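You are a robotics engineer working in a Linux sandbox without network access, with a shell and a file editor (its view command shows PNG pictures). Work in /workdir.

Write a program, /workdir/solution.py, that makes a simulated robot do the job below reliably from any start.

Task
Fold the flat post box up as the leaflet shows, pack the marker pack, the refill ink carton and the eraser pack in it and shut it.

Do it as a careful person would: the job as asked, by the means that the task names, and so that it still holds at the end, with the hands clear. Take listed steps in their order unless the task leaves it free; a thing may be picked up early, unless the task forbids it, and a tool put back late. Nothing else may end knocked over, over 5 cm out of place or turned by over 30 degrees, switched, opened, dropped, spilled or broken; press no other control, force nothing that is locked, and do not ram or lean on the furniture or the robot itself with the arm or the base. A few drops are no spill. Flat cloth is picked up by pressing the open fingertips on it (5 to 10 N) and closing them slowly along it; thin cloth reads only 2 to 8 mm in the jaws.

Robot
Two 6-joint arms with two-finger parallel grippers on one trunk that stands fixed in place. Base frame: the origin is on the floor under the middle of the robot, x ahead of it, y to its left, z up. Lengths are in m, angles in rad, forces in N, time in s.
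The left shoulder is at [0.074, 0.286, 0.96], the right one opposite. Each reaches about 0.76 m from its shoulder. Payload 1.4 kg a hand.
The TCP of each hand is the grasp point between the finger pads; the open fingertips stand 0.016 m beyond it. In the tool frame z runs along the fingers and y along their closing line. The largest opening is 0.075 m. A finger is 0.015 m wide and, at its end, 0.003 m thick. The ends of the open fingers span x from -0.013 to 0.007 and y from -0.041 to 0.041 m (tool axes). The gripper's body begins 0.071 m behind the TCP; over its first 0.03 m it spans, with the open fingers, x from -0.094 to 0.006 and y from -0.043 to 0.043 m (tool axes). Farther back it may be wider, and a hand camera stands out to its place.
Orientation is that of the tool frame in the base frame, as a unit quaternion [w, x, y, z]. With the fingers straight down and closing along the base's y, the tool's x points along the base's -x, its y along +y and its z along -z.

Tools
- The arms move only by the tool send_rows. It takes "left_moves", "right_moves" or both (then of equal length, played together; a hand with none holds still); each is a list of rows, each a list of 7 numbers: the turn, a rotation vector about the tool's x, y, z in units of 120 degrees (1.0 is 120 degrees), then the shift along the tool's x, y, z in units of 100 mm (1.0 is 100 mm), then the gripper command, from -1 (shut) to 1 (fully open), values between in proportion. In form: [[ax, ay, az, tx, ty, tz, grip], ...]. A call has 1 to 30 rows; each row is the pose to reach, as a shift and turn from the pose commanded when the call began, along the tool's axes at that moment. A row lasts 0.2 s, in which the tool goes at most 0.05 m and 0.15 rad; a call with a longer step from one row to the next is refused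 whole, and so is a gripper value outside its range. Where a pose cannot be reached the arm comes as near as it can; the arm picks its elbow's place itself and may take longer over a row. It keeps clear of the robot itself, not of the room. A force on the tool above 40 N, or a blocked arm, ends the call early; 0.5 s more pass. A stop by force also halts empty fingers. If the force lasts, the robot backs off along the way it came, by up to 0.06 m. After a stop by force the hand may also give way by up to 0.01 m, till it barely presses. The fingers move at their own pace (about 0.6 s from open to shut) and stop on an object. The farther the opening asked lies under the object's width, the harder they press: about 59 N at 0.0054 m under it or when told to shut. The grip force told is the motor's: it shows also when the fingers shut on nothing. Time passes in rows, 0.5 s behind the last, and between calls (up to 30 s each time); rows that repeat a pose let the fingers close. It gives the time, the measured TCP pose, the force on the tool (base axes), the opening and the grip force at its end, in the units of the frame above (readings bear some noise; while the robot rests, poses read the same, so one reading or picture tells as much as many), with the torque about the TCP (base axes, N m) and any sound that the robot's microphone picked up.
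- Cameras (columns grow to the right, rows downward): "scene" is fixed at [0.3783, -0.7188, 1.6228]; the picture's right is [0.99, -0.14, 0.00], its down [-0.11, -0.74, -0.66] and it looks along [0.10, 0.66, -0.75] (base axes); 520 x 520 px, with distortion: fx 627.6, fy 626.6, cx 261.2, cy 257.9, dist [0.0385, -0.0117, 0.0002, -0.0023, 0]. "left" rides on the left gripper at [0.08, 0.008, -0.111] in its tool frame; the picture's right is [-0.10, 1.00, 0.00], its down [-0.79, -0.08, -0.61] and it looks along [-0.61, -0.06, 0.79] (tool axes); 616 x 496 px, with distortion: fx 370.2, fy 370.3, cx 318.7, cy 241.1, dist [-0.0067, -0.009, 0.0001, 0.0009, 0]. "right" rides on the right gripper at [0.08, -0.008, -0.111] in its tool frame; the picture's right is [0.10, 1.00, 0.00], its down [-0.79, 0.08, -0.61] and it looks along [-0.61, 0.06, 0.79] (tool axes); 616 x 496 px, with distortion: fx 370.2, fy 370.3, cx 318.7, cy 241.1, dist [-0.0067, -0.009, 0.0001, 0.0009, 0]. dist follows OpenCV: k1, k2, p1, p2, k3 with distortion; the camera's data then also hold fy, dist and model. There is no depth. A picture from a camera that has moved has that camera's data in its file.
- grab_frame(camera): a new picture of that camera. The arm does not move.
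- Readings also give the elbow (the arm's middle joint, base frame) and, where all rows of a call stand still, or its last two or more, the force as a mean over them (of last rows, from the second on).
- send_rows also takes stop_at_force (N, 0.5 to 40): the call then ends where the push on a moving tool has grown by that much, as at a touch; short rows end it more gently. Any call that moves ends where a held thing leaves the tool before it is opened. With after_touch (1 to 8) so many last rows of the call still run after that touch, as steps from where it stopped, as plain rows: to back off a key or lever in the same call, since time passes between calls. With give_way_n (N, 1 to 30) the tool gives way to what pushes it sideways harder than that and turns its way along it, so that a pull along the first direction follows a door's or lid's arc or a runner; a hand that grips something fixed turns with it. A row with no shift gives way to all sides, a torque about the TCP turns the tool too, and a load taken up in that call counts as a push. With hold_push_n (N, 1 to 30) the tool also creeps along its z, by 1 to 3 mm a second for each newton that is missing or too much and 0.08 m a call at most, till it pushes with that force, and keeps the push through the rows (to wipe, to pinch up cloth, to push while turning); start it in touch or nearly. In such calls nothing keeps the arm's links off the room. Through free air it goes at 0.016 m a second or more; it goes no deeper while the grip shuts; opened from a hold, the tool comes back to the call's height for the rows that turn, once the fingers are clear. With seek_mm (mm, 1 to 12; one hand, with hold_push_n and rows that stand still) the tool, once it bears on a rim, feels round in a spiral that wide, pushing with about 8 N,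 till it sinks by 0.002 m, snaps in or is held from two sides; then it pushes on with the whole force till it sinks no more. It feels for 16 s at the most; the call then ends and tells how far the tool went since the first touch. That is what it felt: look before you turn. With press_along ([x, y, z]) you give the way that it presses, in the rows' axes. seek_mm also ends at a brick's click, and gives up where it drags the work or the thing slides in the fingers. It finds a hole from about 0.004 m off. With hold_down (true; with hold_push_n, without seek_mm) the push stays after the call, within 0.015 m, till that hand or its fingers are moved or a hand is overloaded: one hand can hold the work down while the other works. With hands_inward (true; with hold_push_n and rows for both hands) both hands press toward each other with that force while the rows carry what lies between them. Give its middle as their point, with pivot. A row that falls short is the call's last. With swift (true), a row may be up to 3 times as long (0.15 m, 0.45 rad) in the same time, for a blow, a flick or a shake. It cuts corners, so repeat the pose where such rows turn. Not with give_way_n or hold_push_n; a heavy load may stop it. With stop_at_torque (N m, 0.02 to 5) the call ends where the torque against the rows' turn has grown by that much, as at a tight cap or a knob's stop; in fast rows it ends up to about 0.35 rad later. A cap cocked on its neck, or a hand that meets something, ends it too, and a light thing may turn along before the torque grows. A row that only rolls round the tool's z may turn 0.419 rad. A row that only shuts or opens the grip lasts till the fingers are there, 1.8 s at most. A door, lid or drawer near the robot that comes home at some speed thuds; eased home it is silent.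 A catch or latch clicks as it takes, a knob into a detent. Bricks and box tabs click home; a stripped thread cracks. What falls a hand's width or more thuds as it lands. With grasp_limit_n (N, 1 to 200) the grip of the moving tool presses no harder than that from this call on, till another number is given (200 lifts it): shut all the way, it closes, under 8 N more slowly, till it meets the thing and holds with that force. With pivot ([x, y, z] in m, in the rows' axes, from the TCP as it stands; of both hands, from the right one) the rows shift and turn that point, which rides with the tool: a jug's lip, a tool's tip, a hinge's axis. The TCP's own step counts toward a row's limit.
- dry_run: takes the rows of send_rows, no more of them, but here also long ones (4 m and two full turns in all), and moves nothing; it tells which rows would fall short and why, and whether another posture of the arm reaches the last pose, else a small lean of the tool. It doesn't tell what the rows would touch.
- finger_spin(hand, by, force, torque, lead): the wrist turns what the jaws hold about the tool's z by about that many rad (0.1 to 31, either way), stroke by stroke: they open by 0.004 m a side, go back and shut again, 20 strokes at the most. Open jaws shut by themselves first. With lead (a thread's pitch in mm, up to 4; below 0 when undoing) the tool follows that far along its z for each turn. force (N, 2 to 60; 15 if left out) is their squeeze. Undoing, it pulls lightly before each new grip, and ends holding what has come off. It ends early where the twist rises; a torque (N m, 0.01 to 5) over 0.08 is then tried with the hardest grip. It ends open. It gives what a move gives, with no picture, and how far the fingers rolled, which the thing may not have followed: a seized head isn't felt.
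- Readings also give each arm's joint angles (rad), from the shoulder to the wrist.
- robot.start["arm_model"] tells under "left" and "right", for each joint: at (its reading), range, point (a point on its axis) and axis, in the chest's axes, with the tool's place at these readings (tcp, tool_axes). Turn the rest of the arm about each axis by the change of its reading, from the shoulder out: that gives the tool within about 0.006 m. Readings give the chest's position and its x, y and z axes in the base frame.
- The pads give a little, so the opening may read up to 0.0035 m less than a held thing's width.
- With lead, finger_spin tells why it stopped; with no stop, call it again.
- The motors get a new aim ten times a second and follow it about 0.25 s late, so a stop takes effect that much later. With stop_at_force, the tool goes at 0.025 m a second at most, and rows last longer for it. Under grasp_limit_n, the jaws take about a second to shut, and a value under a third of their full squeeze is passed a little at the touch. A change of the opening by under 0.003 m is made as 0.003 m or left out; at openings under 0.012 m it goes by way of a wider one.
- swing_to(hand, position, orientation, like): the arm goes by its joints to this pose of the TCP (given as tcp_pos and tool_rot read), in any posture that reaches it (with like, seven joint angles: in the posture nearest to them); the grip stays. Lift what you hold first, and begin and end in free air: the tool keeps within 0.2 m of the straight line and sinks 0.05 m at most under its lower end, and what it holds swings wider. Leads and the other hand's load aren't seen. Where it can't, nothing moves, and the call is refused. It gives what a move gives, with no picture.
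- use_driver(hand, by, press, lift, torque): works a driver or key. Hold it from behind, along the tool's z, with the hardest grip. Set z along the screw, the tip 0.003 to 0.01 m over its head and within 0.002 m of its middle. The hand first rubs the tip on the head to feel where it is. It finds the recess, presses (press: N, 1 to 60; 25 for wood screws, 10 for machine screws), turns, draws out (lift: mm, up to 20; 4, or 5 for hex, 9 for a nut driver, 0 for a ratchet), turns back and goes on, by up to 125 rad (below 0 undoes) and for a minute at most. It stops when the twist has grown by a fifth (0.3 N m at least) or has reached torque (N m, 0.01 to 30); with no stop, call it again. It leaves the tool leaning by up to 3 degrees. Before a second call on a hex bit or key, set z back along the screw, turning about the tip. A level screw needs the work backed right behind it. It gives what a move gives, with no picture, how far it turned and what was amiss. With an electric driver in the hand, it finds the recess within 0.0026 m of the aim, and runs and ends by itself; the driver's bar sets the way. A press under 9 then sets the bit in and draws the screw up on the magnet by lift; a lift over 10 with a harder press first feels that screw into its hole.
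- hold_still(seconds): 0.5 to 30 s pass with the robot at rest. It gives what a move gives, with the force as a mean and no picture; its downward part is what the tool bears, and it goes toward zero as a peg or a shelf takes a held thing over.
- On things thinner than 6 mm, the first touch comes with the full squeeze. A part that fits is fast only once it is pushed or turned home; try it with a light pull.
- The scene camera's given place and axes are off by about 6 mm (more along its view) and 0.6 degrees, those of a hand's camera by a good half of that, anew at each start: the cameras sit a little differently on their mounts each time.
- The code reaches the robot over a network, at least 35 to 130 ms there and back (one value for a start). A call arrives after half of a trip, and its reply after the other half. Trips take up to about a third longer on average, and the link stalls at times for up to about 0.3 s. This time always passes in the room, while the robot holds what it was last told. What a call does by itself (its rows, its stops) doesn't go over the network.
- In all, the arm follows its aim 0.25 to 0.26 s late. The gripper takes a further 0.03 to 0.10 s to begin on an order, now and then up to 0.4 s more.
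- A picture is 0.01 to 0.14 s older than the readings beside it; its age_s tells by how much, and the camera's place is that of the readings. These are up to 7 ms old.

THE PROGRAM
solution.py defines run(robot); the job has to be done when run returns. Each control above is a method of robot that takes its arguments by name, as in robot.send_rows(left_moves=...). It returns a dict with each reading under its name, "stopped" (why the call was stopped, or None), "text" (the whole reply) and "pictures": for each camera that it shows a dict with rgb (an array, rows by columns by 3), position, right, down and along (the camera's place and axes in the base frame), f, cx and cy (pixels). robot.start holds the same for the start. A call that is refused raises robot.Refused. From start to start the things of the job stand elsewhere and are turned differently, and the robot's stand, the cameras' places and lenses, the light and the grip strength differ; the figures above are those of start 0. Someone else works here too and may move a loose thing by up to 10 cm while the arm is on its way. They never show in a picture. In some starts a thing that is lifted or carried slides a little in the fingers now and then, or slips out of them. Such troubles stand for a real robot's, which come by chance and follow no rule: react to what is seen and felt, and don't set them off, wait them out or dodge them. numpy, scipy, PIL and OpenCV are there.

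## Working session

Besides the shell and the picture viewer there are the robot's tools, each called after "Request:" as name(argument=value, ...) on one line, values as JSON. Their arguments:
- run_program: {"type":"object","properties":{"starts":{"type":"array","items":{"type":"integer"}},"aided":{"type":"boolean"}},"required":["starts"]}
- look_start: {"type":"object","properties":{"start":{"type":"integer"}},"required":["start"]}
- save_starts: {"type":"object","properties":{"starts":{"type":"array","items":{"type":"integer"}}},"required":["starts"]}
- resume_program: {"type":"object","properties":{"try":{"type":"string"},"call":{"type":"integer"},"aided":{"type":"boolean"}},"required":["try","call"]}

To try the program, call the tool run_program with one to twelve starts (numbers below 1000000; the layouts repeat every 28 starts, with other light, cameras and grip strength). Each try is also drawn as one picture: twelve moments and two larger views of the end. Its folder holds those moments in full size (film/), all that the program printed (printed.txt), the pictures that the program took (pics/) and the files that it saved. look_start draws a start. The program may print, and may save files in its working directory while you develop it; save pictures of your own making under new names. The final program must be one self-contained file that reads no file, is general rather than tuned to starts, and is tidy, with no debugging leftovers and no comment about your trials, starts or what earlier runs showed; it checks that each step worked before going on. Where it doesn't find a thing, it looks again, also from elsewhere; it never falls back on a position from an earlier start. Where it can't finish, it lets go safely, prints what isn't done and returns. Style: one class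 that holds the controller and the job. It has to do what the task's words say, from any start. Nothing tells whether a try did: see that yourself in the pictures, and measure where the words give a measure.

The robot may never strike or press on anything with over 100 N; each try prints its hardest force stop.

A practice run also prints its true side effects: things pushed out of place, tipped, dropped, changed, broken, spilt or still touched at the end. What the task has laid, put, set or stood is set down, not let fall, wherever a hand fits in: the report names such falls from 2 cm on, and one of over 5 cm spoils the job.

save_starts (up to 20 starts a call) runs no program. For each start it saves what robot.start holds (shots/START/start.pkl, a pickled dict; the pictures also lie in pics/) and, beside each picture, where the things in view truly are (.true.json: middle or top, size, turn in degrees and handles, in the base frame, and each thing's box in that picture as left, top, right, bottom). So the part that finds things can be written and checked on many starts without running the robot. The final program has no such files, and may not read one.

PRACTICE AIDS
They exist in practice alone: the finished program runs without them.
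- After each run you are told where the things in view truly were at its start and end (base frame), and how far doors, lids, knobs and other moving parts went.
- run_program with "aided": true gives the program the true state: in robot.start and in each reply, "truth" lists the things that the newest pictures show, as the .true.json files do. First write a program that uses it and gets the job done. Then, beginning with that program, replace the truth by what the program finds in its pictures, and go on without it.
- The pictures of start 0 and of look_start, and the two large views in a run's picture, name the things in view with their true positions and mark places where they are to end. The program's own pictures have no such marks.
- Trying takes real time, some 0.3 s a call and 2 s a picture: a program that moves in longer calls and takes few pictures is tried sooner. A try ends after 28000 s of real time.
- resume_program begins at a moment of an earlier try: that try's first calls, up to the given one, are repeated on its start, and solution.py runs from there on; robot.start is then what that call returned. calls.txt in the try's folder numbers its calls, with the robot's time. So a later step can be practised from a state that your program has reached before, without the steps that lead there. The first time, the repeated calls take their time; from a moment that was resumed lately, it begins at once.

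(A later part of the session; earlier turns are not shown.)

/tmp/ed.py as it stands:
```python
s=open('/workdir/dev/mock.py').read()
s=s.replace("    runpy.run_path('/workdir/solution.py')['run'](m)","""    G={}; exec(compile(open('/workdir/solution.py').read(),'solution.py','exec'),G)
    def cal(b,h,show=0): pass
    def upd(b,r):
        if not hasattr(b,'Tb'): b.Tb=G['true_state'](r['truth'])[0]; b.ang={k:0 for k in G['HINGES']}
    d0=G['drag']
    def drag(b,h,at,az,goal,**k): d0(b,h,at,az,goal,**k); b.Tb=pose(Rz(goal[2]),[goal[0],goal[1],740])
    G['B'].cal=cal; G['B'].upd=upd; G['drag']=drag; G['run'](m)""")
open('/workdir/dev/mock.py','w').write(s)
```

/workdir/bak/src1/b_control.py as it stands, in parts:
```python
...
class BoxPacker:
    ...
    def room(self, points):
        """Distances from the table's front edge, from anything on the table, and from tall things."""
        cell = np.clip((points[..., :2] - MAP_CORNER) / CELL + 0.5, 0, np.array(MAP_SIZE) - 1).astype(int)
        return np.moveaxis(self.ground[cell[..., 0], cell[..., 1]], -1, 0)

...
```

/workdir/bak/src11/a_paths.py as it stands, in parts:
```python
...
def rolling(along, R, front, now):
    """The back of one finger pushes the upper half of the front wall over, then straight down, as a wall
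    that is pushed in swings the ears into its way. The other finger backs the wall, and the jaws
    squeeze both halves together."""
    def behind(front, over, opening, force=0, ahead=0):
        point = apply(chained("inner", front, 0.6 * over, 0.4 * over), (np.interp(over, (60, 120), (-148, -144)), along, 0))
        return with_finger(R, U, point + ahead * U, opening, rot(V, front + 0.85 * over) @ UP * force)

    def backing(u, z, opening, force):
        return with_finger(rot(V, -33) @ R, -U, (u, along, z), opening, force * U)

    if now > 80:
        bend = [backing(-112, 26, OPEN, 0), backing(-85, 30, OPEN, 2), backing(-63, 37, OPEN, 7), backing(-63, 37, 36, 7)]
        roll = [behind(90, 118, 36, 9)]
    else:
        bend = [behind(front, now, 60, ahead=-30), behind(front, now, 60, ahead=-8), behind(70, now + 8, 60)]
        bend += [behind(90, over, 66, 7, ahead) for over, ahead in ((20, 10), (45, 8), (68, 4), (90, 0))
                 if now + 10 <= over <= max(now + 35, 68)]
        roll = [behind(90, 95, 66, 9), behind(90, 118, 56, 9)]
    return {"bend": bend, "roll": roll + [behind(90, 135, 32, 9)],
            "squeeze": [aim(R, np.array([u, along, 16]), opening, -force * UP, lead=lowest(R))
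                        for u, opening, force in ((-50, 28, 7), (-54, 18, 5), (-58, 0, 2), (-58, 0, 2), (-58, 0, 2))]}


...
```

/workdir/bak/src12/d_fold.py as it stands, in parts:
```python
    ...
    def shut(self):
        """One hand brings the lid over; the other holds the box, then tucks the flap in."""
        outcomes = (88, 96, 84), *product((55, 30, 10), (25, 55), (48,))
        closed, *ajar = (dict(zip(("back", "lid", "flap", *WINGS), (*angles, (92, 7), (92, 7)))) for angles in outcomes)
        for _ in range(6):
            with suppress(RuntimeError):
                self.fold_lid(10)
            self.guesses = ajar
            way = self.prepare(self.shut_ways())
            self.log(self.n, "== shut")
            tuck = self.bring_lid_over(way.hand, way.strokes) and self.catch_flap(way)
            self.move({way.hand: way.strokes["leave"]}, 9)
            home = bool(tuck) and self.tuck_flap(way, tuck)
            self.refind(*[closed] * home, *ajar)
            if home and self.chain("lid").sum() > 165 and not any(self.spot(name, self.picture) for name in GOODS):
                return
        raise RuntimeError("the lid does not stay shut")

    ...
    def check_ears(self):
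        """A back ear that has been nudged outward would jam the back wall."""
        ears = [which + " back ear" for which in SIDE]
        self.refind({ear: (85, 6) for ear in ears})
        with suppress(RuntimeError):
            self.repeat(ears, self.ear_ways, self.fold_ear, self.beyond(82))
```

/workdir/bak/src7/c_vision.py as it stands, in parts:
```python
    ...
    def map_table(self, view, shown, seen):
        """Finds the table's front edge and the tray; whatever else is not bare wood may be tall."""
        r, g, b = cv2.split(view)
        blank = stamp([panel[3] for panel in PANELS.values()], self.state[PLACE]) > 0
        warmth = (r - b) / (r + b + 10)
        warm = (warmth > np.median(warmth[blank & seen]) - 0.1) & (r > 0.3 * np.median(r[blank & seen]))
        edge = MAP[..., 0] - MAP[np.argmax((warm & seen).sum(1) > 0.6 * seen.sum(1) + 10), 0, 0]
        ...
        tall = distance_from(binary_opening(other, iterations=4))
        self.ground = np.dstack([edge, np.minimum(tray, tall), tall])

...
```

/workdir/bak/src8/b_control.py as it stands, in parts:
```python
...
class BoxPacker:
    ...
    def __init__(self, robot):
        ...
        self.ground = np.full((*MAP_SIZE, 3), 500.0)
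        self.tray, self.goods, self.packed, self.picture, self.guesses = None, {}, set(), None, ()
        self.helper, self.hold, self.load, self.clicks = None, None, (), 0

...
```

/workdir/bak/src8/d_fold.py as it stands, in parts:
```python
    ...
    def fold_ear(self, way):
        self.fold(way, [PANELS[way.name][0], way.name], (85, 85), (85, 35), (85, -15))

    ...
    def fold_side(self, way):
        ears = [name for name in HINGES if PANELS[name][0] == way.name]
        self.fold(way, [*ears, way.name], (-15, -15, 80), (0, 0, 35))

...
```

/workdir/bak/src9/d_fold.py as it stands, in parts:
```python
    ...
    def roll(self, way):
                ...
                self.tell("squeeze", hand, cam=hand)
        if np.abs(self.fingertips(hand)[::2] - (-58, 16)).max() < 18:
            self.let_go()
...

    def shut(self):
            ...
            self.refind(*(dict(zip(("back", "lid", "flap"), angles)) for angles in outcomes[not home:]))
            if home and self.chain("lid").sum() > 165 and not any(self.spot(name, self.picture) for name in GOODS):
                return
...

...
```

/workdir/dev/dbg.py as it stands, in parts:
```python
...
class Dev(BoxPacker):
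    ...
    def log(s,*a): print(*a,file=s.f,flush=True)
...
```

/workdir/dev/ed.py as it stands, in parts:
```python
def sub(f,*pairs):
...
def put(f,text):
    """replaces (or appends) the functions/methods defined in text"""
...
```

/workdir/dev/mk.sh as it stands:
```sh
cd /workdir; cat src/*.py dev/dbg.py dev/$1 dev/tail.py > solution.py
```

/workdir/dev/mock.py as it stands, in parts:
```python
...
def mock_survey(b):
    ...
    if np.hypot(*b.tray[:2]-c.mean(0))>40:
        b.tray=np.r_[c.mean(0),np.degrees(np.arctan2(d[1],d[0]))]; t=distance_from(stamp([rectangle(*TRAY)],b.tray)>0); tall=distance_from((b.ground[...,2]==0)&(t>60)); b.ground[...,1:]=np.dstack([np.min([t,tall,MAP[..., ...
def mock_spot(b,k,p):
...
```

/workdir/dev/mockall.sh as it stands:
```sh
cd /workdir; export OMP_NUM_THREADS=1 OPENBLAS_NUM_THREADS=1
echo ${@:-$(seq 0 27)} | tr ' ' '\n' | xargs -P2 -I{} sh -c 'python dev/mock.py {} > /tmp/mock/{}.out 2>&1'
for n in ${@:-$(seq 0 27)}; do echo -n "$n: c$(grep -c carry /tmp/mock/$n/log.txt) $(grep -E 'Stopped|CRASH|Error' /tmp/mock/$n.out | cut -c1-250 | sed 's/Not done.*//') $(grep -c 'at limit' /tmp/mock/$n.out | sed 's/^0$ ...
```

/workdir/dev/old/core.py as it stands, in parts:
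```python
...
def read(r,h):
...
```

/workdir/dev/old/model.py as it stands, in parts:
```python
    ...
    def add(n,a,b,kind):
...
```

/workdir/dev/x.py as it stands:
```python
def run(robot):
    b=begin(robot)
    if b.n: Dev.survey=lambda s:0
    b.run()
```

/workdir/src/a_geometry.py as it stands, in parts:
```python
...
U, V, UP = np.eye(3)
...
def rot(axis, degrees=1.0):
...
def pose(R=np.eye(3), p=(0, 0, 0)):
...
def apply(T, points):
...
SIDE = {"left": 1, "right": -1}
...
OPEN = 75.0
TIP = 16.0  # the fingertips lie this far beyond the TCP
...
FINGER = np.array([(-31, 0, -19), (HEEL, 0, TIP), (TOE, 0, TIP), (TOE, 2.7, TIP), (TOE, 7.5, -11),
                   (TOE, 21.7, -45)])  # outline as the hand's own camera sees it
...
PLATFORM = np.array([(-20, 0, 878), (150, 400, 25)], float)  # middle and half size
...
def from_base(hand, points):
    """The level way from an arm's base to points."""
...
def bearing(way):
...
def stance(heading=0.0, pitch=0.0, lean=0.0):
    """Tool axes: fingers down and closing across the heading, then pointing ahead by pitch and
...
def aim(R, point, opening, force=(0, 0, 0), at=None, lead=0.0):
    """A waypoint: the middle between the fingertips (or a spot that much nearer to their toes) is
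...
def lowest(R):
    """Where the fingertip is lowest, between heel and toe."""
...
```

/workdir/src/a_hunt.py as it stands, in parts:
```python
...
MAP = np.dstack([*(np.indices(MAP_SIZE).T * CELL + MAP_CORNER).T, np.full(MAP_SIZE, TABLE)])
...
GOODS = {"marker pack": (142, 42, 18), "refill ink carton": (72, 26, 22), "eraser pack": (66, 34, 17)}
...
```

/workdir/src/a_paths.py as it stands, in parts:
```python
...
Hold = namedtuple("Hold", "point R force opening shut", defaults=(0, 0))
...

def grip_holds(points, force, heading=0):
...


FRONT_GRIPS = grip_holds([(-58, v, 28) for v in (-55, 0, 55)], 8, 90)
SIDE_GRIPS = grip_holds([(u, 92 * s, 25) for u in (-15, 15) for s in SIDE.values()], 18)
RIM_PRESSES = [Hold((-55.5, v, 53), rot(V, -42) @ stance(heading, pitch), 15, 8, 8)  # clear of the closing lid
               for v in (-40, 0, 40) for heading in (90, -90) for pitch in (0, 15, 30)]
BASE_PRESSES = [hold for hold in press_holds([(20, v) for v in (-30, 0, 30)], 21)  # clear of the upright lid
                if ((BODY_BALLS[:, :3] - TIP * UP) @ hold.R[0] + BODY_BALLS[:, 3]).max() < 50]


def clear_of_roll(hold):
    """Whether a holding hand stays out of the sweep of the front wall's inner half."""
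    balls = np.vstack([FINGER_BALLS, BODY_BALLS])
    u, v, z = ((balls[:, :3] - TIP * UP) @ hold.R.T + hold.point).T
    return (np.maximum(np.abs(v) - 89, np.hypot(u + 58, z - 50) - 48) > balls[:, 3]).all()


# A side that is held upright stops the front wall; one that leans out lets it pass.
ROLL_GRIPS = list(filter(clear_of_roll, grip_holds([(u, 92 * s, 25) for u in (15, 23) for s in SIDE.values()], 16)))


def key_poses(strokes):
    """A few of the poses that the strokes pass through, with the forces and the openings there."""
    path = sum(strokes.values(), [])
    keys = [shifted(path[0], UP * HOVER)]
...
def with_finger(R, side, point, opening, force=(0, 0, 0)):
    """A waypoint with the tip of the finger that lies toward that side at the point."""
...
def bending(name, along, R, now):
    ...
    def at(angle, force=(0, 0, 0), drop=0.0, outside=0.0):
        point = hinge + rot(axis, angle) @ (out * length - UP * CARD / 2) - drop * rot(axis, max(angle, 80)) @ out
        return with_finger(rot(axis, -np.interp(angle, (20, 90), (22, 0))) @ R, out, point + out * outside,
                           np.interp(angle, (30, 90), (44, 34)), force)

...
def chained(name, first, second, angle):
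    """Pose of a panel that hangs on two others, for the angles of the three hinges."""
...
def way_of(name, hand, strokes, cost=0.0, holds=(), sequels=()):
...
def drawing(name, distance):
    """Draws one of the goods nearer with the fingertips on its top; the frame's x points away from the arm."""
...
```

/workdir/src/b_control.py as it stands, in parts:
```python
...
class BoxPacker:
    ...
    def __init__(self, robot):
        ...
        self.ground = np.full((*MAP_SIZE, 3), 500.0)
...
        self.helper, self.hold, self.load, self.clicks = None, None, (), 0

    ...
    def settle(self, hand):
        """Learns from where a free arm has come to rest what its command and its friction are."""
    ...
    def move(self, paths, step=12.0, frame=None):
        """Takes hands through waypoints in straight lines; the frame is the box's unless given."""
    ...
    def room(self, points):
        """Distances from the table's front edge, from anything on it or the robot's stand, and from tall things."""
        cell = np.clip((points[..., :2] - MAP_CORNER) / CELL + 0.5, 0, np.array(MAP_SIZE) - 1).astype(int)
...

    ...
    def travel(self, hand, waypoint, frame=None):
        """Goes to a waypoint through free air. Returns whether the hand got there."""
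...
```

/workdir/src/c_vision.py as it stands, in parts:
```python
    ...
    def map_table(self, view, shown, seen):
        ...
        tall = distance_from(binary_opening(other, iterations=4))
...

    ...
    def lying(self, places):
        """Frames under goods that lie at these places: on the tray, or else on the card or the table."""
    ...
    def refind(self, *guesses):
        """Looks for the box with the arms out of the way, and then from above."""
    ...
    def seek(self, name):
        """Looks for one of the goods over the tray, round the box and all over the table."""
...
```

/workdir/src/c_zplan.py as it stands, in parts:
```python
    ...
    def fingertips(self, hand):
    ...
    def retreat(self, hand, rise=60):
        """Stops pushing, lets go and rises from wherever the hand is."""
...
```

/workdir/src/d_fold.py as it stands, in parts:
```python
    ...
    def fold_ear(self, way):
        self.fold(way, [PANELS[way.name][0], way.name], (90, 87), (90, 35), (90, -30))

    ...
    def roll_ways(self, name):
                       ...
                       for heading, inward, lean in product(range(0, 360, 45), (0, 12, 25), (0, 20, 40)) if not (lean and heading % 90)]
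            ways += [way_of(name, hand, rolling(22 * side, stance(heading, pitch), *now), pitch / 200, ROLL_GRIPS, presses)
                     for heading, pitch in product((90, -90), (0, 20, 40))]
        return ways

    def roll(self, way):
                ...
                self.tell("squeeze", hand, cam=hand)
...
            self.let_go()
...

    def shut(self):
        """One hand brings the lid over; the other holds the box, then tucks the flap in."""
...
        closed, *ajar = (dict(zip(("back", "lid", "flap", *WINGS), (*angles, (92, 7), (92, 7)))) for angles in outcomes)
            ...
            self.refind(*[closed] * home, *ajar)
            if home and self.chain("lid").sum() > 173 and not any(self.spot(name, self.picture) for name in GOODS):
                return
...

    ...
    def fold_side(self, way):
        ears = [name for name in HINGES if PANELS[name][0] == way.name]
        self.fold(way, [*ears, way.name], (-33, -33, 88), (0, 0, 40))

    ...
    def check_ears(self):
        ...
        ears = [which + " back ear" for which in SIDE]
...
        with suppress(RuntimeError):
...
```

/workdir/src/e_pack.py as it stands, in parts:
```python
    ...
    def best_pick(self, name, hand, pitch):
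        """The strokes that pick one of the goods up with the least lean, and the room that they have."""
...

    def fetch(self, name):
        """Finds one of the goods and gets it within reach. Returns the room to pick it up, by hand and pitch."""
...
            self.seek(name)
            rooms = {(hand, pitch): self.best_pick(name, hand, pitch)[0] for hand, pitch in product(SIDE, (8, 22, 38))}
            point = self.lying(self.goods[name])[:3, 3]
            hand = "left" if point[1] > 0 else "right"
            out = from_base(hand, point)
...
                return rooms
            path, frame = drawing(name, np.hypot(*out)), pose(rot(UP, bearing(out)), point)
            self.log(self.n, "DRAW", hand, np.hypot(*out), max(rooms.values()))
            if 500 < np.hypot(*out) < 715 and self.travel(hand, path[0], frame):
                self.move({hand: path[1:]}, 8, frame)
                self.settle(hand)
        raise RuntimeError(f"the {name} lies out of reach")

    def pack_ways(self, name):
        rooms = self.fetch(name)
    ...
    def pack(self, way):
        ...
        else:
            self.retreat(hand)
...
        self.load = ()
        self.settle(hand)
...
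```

```bash
cd /workdir; python - <<'E'
import sys; sys.path.insert(0,'dev')
from ed import *
sub('src/c_vision.py',"self.ground = np.dstack([edge, np.minimum(tray, tall), tall])",
"self.ground = np.dstack([edge, np.min([tray, tall, MAP[..., 0] - PLATFORM[:, 0].sum()], 0), tall])")
sub('src/b_control.py',"from anything on the table, and from tall things.","from anything on it or the robot's stand, and from tall things.")
sub('dev/mock.py',"np.dstack([np.minimum(t,tall),tall])","np.dstack([np.min([t,tall,MAP[...,0]-130],0),tall])")
put('src/a_paths.py','''
def grip_holds(points, force, heading=0):
    """Grips on a wall with the fingers clear of the back ears."""
    holds = [Hold(point, stance(heading + flip, pitch), force, 36) for point in points for flip in (0, 180) for pitch in (-12, 0, 20, 40)]
    outline = np.linspace(FINGER[[1, 2]], FINGER[[0, 4]], 8).reshape(-1, 3) - TIP * UP
    return [hold for hold in holds if all(u < 50 or z > 51 for u, _, z in outline @ hold.R.T + hold.point)]


def rolling(along, R, front, now):
    """The back of one finger pushes the upper half of the front wall over, then straight down, as a wall
    that is pushed in swings the ears into its way. The other finger backs the wall, and the jaws
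    squeeze both halves together."""
    def behind(front, over, opening, force=0, ahead=0, tilt=22):
        point = apply(chained("inner", front, 0.6 * over, 0.4 * over), (-144 if force else -140, along, 0))
        return with_finger(rot(V, -tilt) @ R, U, point + ahead * U, opening, rot(V, min(front + 0.85 * over, 176)) @ UP * force)

    def backing(u, z, opening, force):
        return with_finger(rot(V, -33) @ R, -U, (u, along, z), opening, force * U)

    if now > 75:
        bend = [backing(-112, 26, OPEN, 0), backing(-85, 30, OPEN, 2), backing(-63, 37, OPEN, 7), backing(-63, 37, 38, 7)]
    else:
        bend = [behind(front, now, 60, ahead=-50), behind(front, now, 60, ahead=-8), behind(70, now + 8, 60)]
        bend += [behind(90, over, 56, 7, ahead) for over, ahead in ((20, 5), (45, 3), (68, 0), (90, -2))
                 if now + 10 <= over <= max(now + 35, 68)]
    return {"bend": bend, "roll": [behind(90, 95, 42, 9)] * (now <= 75) + [behind(90, 118, 37, 9), behind(90, 135, 31, 9, tilt=10)],
            "squeeze": [aim(R, np.array([u, along, 16]), opening, -force * UP, lead=lowest(R))
                        for u, opening, force in ((-50, 28, 7), (-54, 18, 5), (-58, 0, 2), (-58, 0, 2), (-58, 0, 2))]}
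''')
sub('src/d_fold.py',"if np.abs(self.fingertips(hand)[::2] - (-58, 16)).max() < 18:","if (np.abs(self.fingertips(hand)[::2] - (-58, 16)) < (18, 15)).all() and 5.5 < self.opening(hand) < 14:",
"(85, 85), (85, 35), (85, -15))","(90, 87), (90, 35), (90, -30))",
"(-15, -15, 80), (0, 0, 35))","(-33, -33, 88), (0, 0, 40))",
"self.refind({ear: (85, 6) for ear in ears})","self.refind(*({ear: (angle, 8) for ear, angle in zip(ears, angles)} for angles in product((88, 60), repeat=2)))",
"""outcomes = (88, 96, 84), *product((55, 30, 10), (25, 55), (48,))""","""outcomes = (88, 96, 84), (87, 76, 80), *product((55, 30, 10), (25, 55), (48,))""",
'.sum() > 165','.sum() > 173')
put('src/e_pack.py','''
    def fetch(self, name):
        """Finds one of the goods and gets it within reach. Returns the room to pick it up, by hand and pitch."""
        for tries in range(4):
            self.seek(name)
            rooms = {(hand, pitch): self.best_pick(name, hand, pitch)[0] for hand, pitch in product(SIDE, (8, 22, 38))}
            point = self.lying(self.goods[name])[:3, 3]
            hand = "left" if point[1] > 0 else "right"
            out = from_base(hand, point)
            if max(rooms.values()) > 0 and (tries > 1 or np.hypot(*out) < (545 if name in self.missed else 615)):
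                return rooms
            path, frame = drawing(name, np.hypot(*out)), pose(rot(UP, bearing(out)), point)
            self.log(self.n, "DRAW", hand, np.hypot(*out), max(rooms.values()))
            if 500 < np.hypot(*out) < 715 and self.travel(hand, path[0], frame):
                self.move({hand: path[1:]}, 8, frame)
                self.settle(hand)
        raise RuntimeError(f"the {name} lies out of reach")
''')
sub('src/e_pack.py',"            self.retreat(hand)\n        self.load","            self.retreat(hand)\n            self.missed.add(name)\n        self.load")
sub('src/b_control.py',"self.tray, self.goods, self.packed, self.picture, self.guesses = None, {}, set(), None, ()","self.tray, self.goods, self.packed, self.missed = None, {}, set(), set()\n        self.picture, self.guesses = None, ()")
E
cat > /tmp/t2.py <<'E'
exec(open('/workdir/dev/lib.py').read())
for n in 'FRONT_GRIPS SIDE_GRIPS ROLL_GRIPS'.split(): print(n,len(globals()[n]),[(h.point[0],h.R[:,2].round(1).tolist()[0],round(h.R[0,0])) for h in globals()[n] if h.point[1]>0 and n[0]!='F'])
for s in range(28):
    T=json.load(open(f'/workdir/shots/{s}/pics/000_scene.true.json'))['things']
    print(s,[round(min(np.hypot(*from_base(h,np.array(t['centre'])*1000)) for h in SIDE)) for t in T if t['name'] in GOODS],end=' ')
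E
python /tmp/t2.py; sh dev/mk.sh x.py; (time sh dev/mockall.sh) 2>&1
```

```text
FRONT_GRIPS 24 []
SIDE_GRIPS 32 [(-15, -0.2, -1), (-15, 0.0, -1), (-15, 0.3, -1), (-15, 0.6, -1), (-15, 0.2, 1), (-15, -0.0, 1), (-15, -0.3, 1), (-15, -0.6, 1), (15, -0.2, -1), (15, 0.0, -1), (15, 0.3, -1), (15, 0.6, -1), (15, 0.2, 1), (15, -0.0, 1), (15, -0.3, 1), (15, -0.6, 1)]
ROLL_GRIPS 14 [(15, -0.2, -1), (15, 0.0, -1), (15, -0.6, 1), (23, 0.0, -1), (23, 0.3, -1), (23, -0.3, 1), (23, -0.6, 1)]
0 [425, 512, 589] 1 [474, 512, 514] 2 [283, 368, 434] 3 [482, 395, 324] 4 [533, 446, 388] 5 [395, 329, 326] 6 [400, 313, 242] 7 [481, 505, 488] 8 [442, 529, 598] 9 [311, 394, 476] 10 [331, 400, 485] 11 [473, 530, 552] 12 [399, 424, 416] 13 [358, 383, 457] 14 [385, 352, 387] 15 [372, 414, 423] 16 [446, 516, 554] 17 [544, 494, 419] 18 [415, 427, 493] 19 [483, 414, 400] 20 [430, 361, 350] 21 [369, 437, 523] 22 [584, 497, 423] 23 [360, 437, 522] 24 [531, 597, 628] 25 [404, 445, 453] 26 [390, 372, 419] 27 [506, 423, 341] 0: c4 CRASH TypeError("can't multiply sequence by non-int of type 'numpy.bool'") [('run', 1914), ('fold_walls', 1715), ('repeat', 1696), ('roll_ways', 1626), ('rolling', 568)] | 1: c4 CRASH TypeError("can't multiply sequence by non-int of type 'numpy.bool'") [('run', 1914), ('fold_walls', 1715), ('repeat', 1696), ('roll_ways', 1626), ('rolling', 568)] | 2: c3 CRASH TypeError("can't multiply sequence by non-int of type 'numpy.bool'") [('run', 1914), ('fold_walls', 1715), ('repeat', 1696), ('roll_ways', 1626), ('rolling', 568)] | 3: c3 CRASH TypeError("can't multiply sequence by non-int of type 'numpy.bool'") [('run', 1914), ('fold_walls', 1715), ('repeat', 1696), ('roll_ways', 1626), ('rolling', 568)] | 4: c3 CRASH TypeError("can't multiply sequence by non-int of type 'numpy.bool'") [('run',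 1914), ('fold_walls', 1715), ('repeat', 1696), ('roll_ways', 1626), ('rolling', 568)] | 5: c4 CRASH TypeError("can't multiply sequence by non-int of type 'numpy.bool'") [('run', 1914), ('fold_walls', 1715), ('repeat', 1696), ('roll_ways', 1626), ('rolling', 568)] | 6: c4 CRASH TypeError("can't multiply sequence by non-int of type 'numpy.bool'") [('run', 1914), ('fold_walls', 1715), ('repeat', 1696), ('roll_ways', 1626), ('rolling', 568)] | 7: c6 CRASH TypeError("can't multiply sequence by non-int of type 'numpy.bool'") [('run', 1914), ('fold_walls', 1715), ('repeat', 1696), ('roll_ways', 1626), ('rolling', 568)] | 8: c3 CRASH TypeError("can't multiply sequence by non-int of type 'numpy.bool'") [('run', 1914), ('fold_walls', 1715), ('repeat', 1696), ('roll_ways', 1626), ('rolling', 568)] | 9: c2 CRASH TypeError("can't multiply sequence by non-int of type 'numpy.bool'") [('run', 1914), ('fold_walls', 1715), ('repeat', 1696), ('roll_ways', 1626), ('rolling', 568)] | 10: c2 CRASH TypeError("can't multiply sequence by non-int of type 'numpy.bool'") [('run', 1914), ('fold_walls', 1715), ('repeat', 1696), ('roll_ways', 1626), ('rolling', 568)] | 11: c4 CRASH TypeError("can't multiply sequence by non-int of type 'numpy.bool'") [('run', 1914), ('fold_walls', 1715), ('repeat', 1696), ('roll_ways', 1626), ('rolling', 568)] | 12: c1 CRASH TypeError("can't multiply sequence by non-int of type 'numpy.bool'") [('run', 1914), ('fold_walls', 1715), ('repeat', 1696), ('roll_ways', 1626), ('rolling', 568)] | 13: c3 CRASH TypeError("can't multiply sequence by non-int of type 'numpy.bool'") [('run', 1914), ('fold_walls', 1715), ('repeat', 1696), ('roll_ways', 1626), ('rolling', 568)] | 14: c6 CRASH TypeError("can't multiply sequence by non-int of type 'numpy.bool'") [('run', 1914), ('fold_walls',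 1715), ('repeat', 1696), ('roll_ways', 1626), ('rolling', 568)] | 15: c3 CRASH TypeError("can't multiply sequence by non-int of type 'numpy.bool'") [('run', 1914), ('fold_walls', 1715), ('repeat', 1696), ('roll_ways', 1626), ('rolling', 568)] | 16: c3 CRASH TypeError("can't multiply sequence by non-int of type 'numpy.bool'") [('run', 1914), ('fold_walls', 1715), ('repeat', 1696), ('roll_ways', 1626), ('rolling', 568)] | 17: c4 CRASH TypeError("can't multiply sequence by non-int of type 'numpy.bool'") [('run', 1914), ('fold_walls', 1715), ('repeat', 1696), ('roll_ways', 1626), ('rolling', 568)] | 18: c4 CRASH TypeError("can't multiply sequence by non-int of type 'numpy.bool'") [('run', 1914), ('fold_walls', 1715), ('repeat', 1696), ('roll_ways', 1626), ('rolling', 568)] | 19: c3 CRASH TypeError("can't multiply sequence by non-int of type 'numpy.bool'") [('run', 1914), ('fold_walls', 1715), ('repeat', 1696), ('roll_ways', 1626), ('rolling', 568)] | 20: c5 CRASH TypeError("can't multiply sequence by non-int of type 'numpy.bool'") [('run', 1914), ('fold_walls', 1715), ('repeat', 1696), ('roll_ways', 1626), ('rolling', 568)] | 21: c6 CRASH TypeError("can't multiply sequence by non-int of type 'numpy.bool'") [('run', 1914), ('fold_walls', 1715), ('repeat', 1696), ('roll_ways', 1626), ('rolling', 568)] | 22: c4 CRASH TypeError("can't multiply sequence by non-int of type 'numpy.bool'") [('run', 1914), ('fold_walls', 1715), ('repeat', 1696), ('roll_ways', 1626), ('rolling', 568)] | 23: c1 CRASH TypeError("can't multiply sequence by non-int of type 'numpy.bool'") [('run', 1914), ('fold_walls', 1715), ('repeat', 1696), ('roll_ways', 1626), ('rolling', 568)] | 24: c4 CRASH TypeError("can't multiply sequence by non-int of type 'numpy.bool'") [('run', 1914), ('fold_walls', 1715), ('repeat',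 1696), ('roll_ways', 1626), ('rolling', 568)] | 25: c3 CRASH TypeError("can't multiply sequence by non-int of type 'numpy.bool'") [('run', 1914), ('fold_walls', 1715), ('repeat', 1696), ('roll_ways', 1626), ('rolling', 568)] | 26: c7 CRASH TypeError("can't multiply sequence by non-int of type 'numpy.bool'") [('run', 1914), ('fold_walls', 1715), ('repeat', 1696), ('roll_ways', 1626), ('rolling', 568)] | 27: c3 CRASH TypeError("can't multiply sequence by non-int of type 'numpy.bool'") [('run', 1914), ('fold_walls', 1715), ('repeat', 1696), ('roll_ways', 1626), ('rolling', 568)] | 
real	5m46.546s
user	10m28.416s
sys	0m32.536s
```

```bash
cd /workdir; python - <<'E'
import sys; sys.path.insert(0,'dev')
from ed import *
sub('src/a_paths.py',"[behind(90, 95, 42, 9)] * (now <= 75) + [behind(90, 118, 37, 9), behind(90, 135, 31, 9, tilt=10)]","[behind(90, 118, 37, 9), behind(90, 135, 31, 9, tilt=10)]",
'''    return {"bend": bend, "roll": [''','''    return {"bend": bend, "roll": roll + [''',
'''backing(-63, 37, 38, 7)]
''','''backing(-63, 37, 38, 7)]
        roll = []
''','''max(now + 35, 68)]
''','''max(now + 35, 68)]
        roll = [behind(90, 95, 42, 9)]
''')
E
sh dev/mk.sh x.py; (time sh dev/mockall.sh 14 16 12 15 7 21 17 24) 2>&1; grep -E "^way inner|carry" /tmp/mock/{14,16,12,15,7,21,17,24}/log.txt | grep -B1 inner | cut -c11-120
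```

```text
14: c14  | 16: c10  | 12: c6  | 15: c8  | 7: c12  | 21: c10  | 17: c11  | 24: c11  | 
real	4m40.033s
user	8m37.426s
sys	0m21.783s
14/log.txt:carry to [ 362.  266. -245.] left 8 1 
14/log.txt:way inner right [ 0.3 -0.6 -0.7] [ 15 -92] [-0.6  0.  -0.8]

16/log.txt:carry to [480. 110.  16.] left 16 11 
16/log.txt:way inner right [ 0.3  0.6 -0.7] [23 92] [ 0.  0. -1.]

12/log.txt:carry to [438. 120.  28.] right 16 67 
12/log.txt:way inner right [ 0.3  0.6 -0.7] [23 92] [ 0.  0. -1.]

15/log.txt:carry to [355. 249. 102.] left 3 0 
15/log.txt:way inner right [ 0.3 -0.6 -0.7] [ 15 -92] [-0.6  0.  -0.8]

7/log.txt:carry to [ 463.  213. -352.] left 16 0 
7/log.txt:way inner right [ 0.3  0.6 -0.7] [23 92] [ 0.  0. -1.]

21/log.txt:carry to [352. 276. 116.] left 16 11 
21/log.txt:way inner right [ 0.3 -0.6 -0.7]

17/log.txt:carry to [ 370.  265. -250.] left 8 0 
17/log.txt:way inner right [ 0.3 -0.6 -0.7] [ 15 -92] [-0.6  0.  -0.8]

24/log.txt:carry to [474. 183.  11.] left 16 1 
24/log.txt:way inner right [ 0.3  0.6 -0.7] [23 92] [ 0.  0. -1.]
```

```bash
cd /workdir; python - <<'E'
import sys; sys.path.insert(0,'dev')
from ed import *
put('src/a_paths.py','''
def rolling(along, R, tilt, front, now):
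    """The back of one finger pushes the upper half of the front wall over, then straight down, as a wall
    that is pushed in swings the ears into its way. The other finger backs the wall, the sooner the more
    the hand is tilted, and the jaws squeeze both halves together."""
    def behind(front, over, opening, force=0, ahead=0, tilt=tilt):
        point = apply(chained("inner", front, 0.6 * over, 0.4 * over), (-144 if force else -140, along, 0))
        return with_finger(rot(V, -tilt) @ R, U, point + ahead * U, opening, rot(V, min(front + 0.85 * over, 180)) @ UP * force)

    def backing(u, z, opening, force):
        return with_finger(rot(V, -33) @ R, -U, (u, along, z), opening, force * U)

    if now > 75:
        bend = [backing(-112, 26, OPEN, 0), backing(-85, 30, OPEN, 2), backing(-63, 37, OPEN, 7), backing(-63, 37, 38, 7)]
        roll = [behind(90, 118, 37, 9)]
    else:
        bend = [behind(front, now, 60, ahead=-50), behind(front, now, 60, ahead=-8), behind(70, now + 8, 60)]
        bend += [behind(90, over, 60, 7, ahead) for over, ahead in ((20, 5), (45, 3), (68, -1), (90, -3))
                 if now + 10 <= over <= max(now + 35, 68)]
        roll = [behind(90, 95, 64 - tilt, 9, -2), behind(90, 118, 48 - tilt / 2, 9)]
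    return {"bend": bend, "roll": roll + [behind(90, 135, 31, 9, tilt=tilt / 2)],
            "squeeze": [aim(R, np.array([u, along, 16]), opening, -force * UP, lead=lowest(R))
                        for u, opening, force in ((-50, 28, 7), (-54, 18, 5), (-58, 0, 2), (-58, 0, 2), (-58, 0, 2))]}
''')
sub('src/d_fold.py','''            ways += [way_of(name, hand, rolling(22 * side, stance(heading, pitch), *now), pitch / 200, ROLL_GRIPS, presses)
                     for heading, pitch in product((90, -90), (0, 20, 40))]''',
'''            ways += [way_of(name, hand, rolling(22 * side, stance(heading, pitch), tilt, *now), pitch / 200 + (22 - tilt) / 25,
                            ROLL_GRIPS, presses) for heading, pitch, tilt in product((90, -90), (0, 20, 40), (22, 4))]''')
E
sh dev/mk.sh x.py; (time sh dev/mockall.sh 14 16 12 15) 2>&1; grep -E "^way inner|carry" /tmp/mock/{14,16,12,15}/log.txt | grep -B1 inner | cut -c11-120; grep -E "^way|carry" /tmp/mock/14/log.txt | cut -c1-50
```

```text
14: c14  | 16: c10  | 12: c6  | 15: c8  | 
real	3m53.441s
user	5m41.402s
sys	0m10.251s
14/log.txt:carry to [ 362.  266. -245.] left 8 1 
14/log.txt:way inner right [ 0.3 -0.6 -0.7] [ 15 -92] [-0.6  0.  -0.8]

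16/log.txt:carry to [455. 185.  16.] left 16 9 
16/log.txt:way inner right [ 0.3  0.6 -0.7] [23 92] [ 0.  0. -1.]

12/log.txt:carry to [438. 120.  28.] right 16 36 
12/log.txt:way inner right [ 0.3  0.6 -0.7] [23 92] [ 0.  0. -1.]

15/log.txt:carry to [355. 249. 102.] left 3 0 
15/log.txt:way inner right [ 0.3 -0.6 -0.7] [ 15 -92] [-0.6  0.  -0.8]
carry to [362. 241.  31.] left 3 0 
way left side left [-0.  -0.2 -1. ] [ 10.  -58.5] 
carry to [337. 266. 103.] left 16 0 
way right side left [ 0.   0.2 -1. ] [-20.   33.5]
way right back ear left [-0. -0. -1.] [-145    0] 
way left back ear left [ 0. -0. -1.]
carry to [387. 366. -77.] left 16 0 
way left front ear left [ 0.  0. -1.] [205 -60] [-
way right front ear left [-0.  0. -1.]
carry to [312. 366. -89.] left 16 8 [ 387.  266. -
carry to [ 387.  266. -137.] left 16 3 
way front left [ 0.2 -0.  -1. ] [15 92] [-0.6  0. 
carry to [ 362.  266. -125.] left 16 1 
way front left [ 0.5  0.6 -0.6] [15 92] [-0.6  0. 
carry to [ 462.  216. -173.] left 8 4 [ 362.  266.
carry to [ 362.  266. -245.] left 8 1 
way inner right [ 0.3 -0.6 -0.7] [ 15 -92] [-0.6  
carry to [ 412.  241. -269.] left 16 0 
way back left [-0.2  0.  -1. ] [-15  92] [ 0.6  0.
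way back left [-0.6 -0.4 -0.7]
carry to [ 337.  191. -317.] left 16 2 
way left wing left [-0.  -0.7 -0.7] [-58   0] [ 0.
carry to [ 512.  141. -209.] left 16 9 
way right wing left [-0.5  0.6 -0.7] [-58  55] [-0
way marker pack left [ 0.   0.1 -1. ]
way refill ink carton left [ 0.  -0.4 -0.9]
carry to [ 337.  241. -257.] left 16 0 [ 362.  166
carry to [ 362.  166. -233.] left 16 0 
way eraser pack right [ 0.  -0.6 -0.8]
carry to [ 387.  166. -257.] left 16 0 
way lid left [-0.6 -0.  -0.8] [-55.5 -40. ] [ 0.6 
```

```bash
cd /workdir; python - <<'E'
import sys; sys.path.insert(0,'dev')
from ed import *
sub('src/a_paths.py',"bend = [behind(front, now, 60, ahead=-50), behind(front, now, 60, ahead=-8), behind(70, now + 8, 60)]",
"bend = [behind(front, now, 14, 0, -50, 0), behind(front, now, 14, 0, -8, 0), behind(70, now + 8, 30, tilt=0)]",
"behind(90, over, 60, 7, ahead) for","behind(90, over, 60, 7, ahead, tilt * min(over / 68, 1)) for",
"def behind(front, over, opening, force=0, ahead=0, tilt=tilt):","def behind(front, over, opening, force=0, ahead=0, tilt=tilt):")
sub('src/d_fold.py',"(22, 4))","(22, 0))")
E
sh dev/mk.sh x.py; (time sh dev/mockall.sh 16 12) 2>&1; grep -E "^way inner|carry" /tmp/mock/{16,12}/log.txt | grep -B1 inner | cut -c11-120
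```

```text
16: c8  | 12: c5  | 
real	0m50.679s
user	1m21.319s
sys	0m3.053s
16/log.txt:carry to [430. 185.  -8.] left 16 2 
16/log.txt:way inner right [ 0.   0.6 -0.8] [15 92] [ 0.  0. -1.]

12/log.txt:carry to [413. 145.  40.] left 16 5 
12/log.txt:way inner right [ 0.   0.6 -0.8] [23 92] [ 0.  0. -1.]
```

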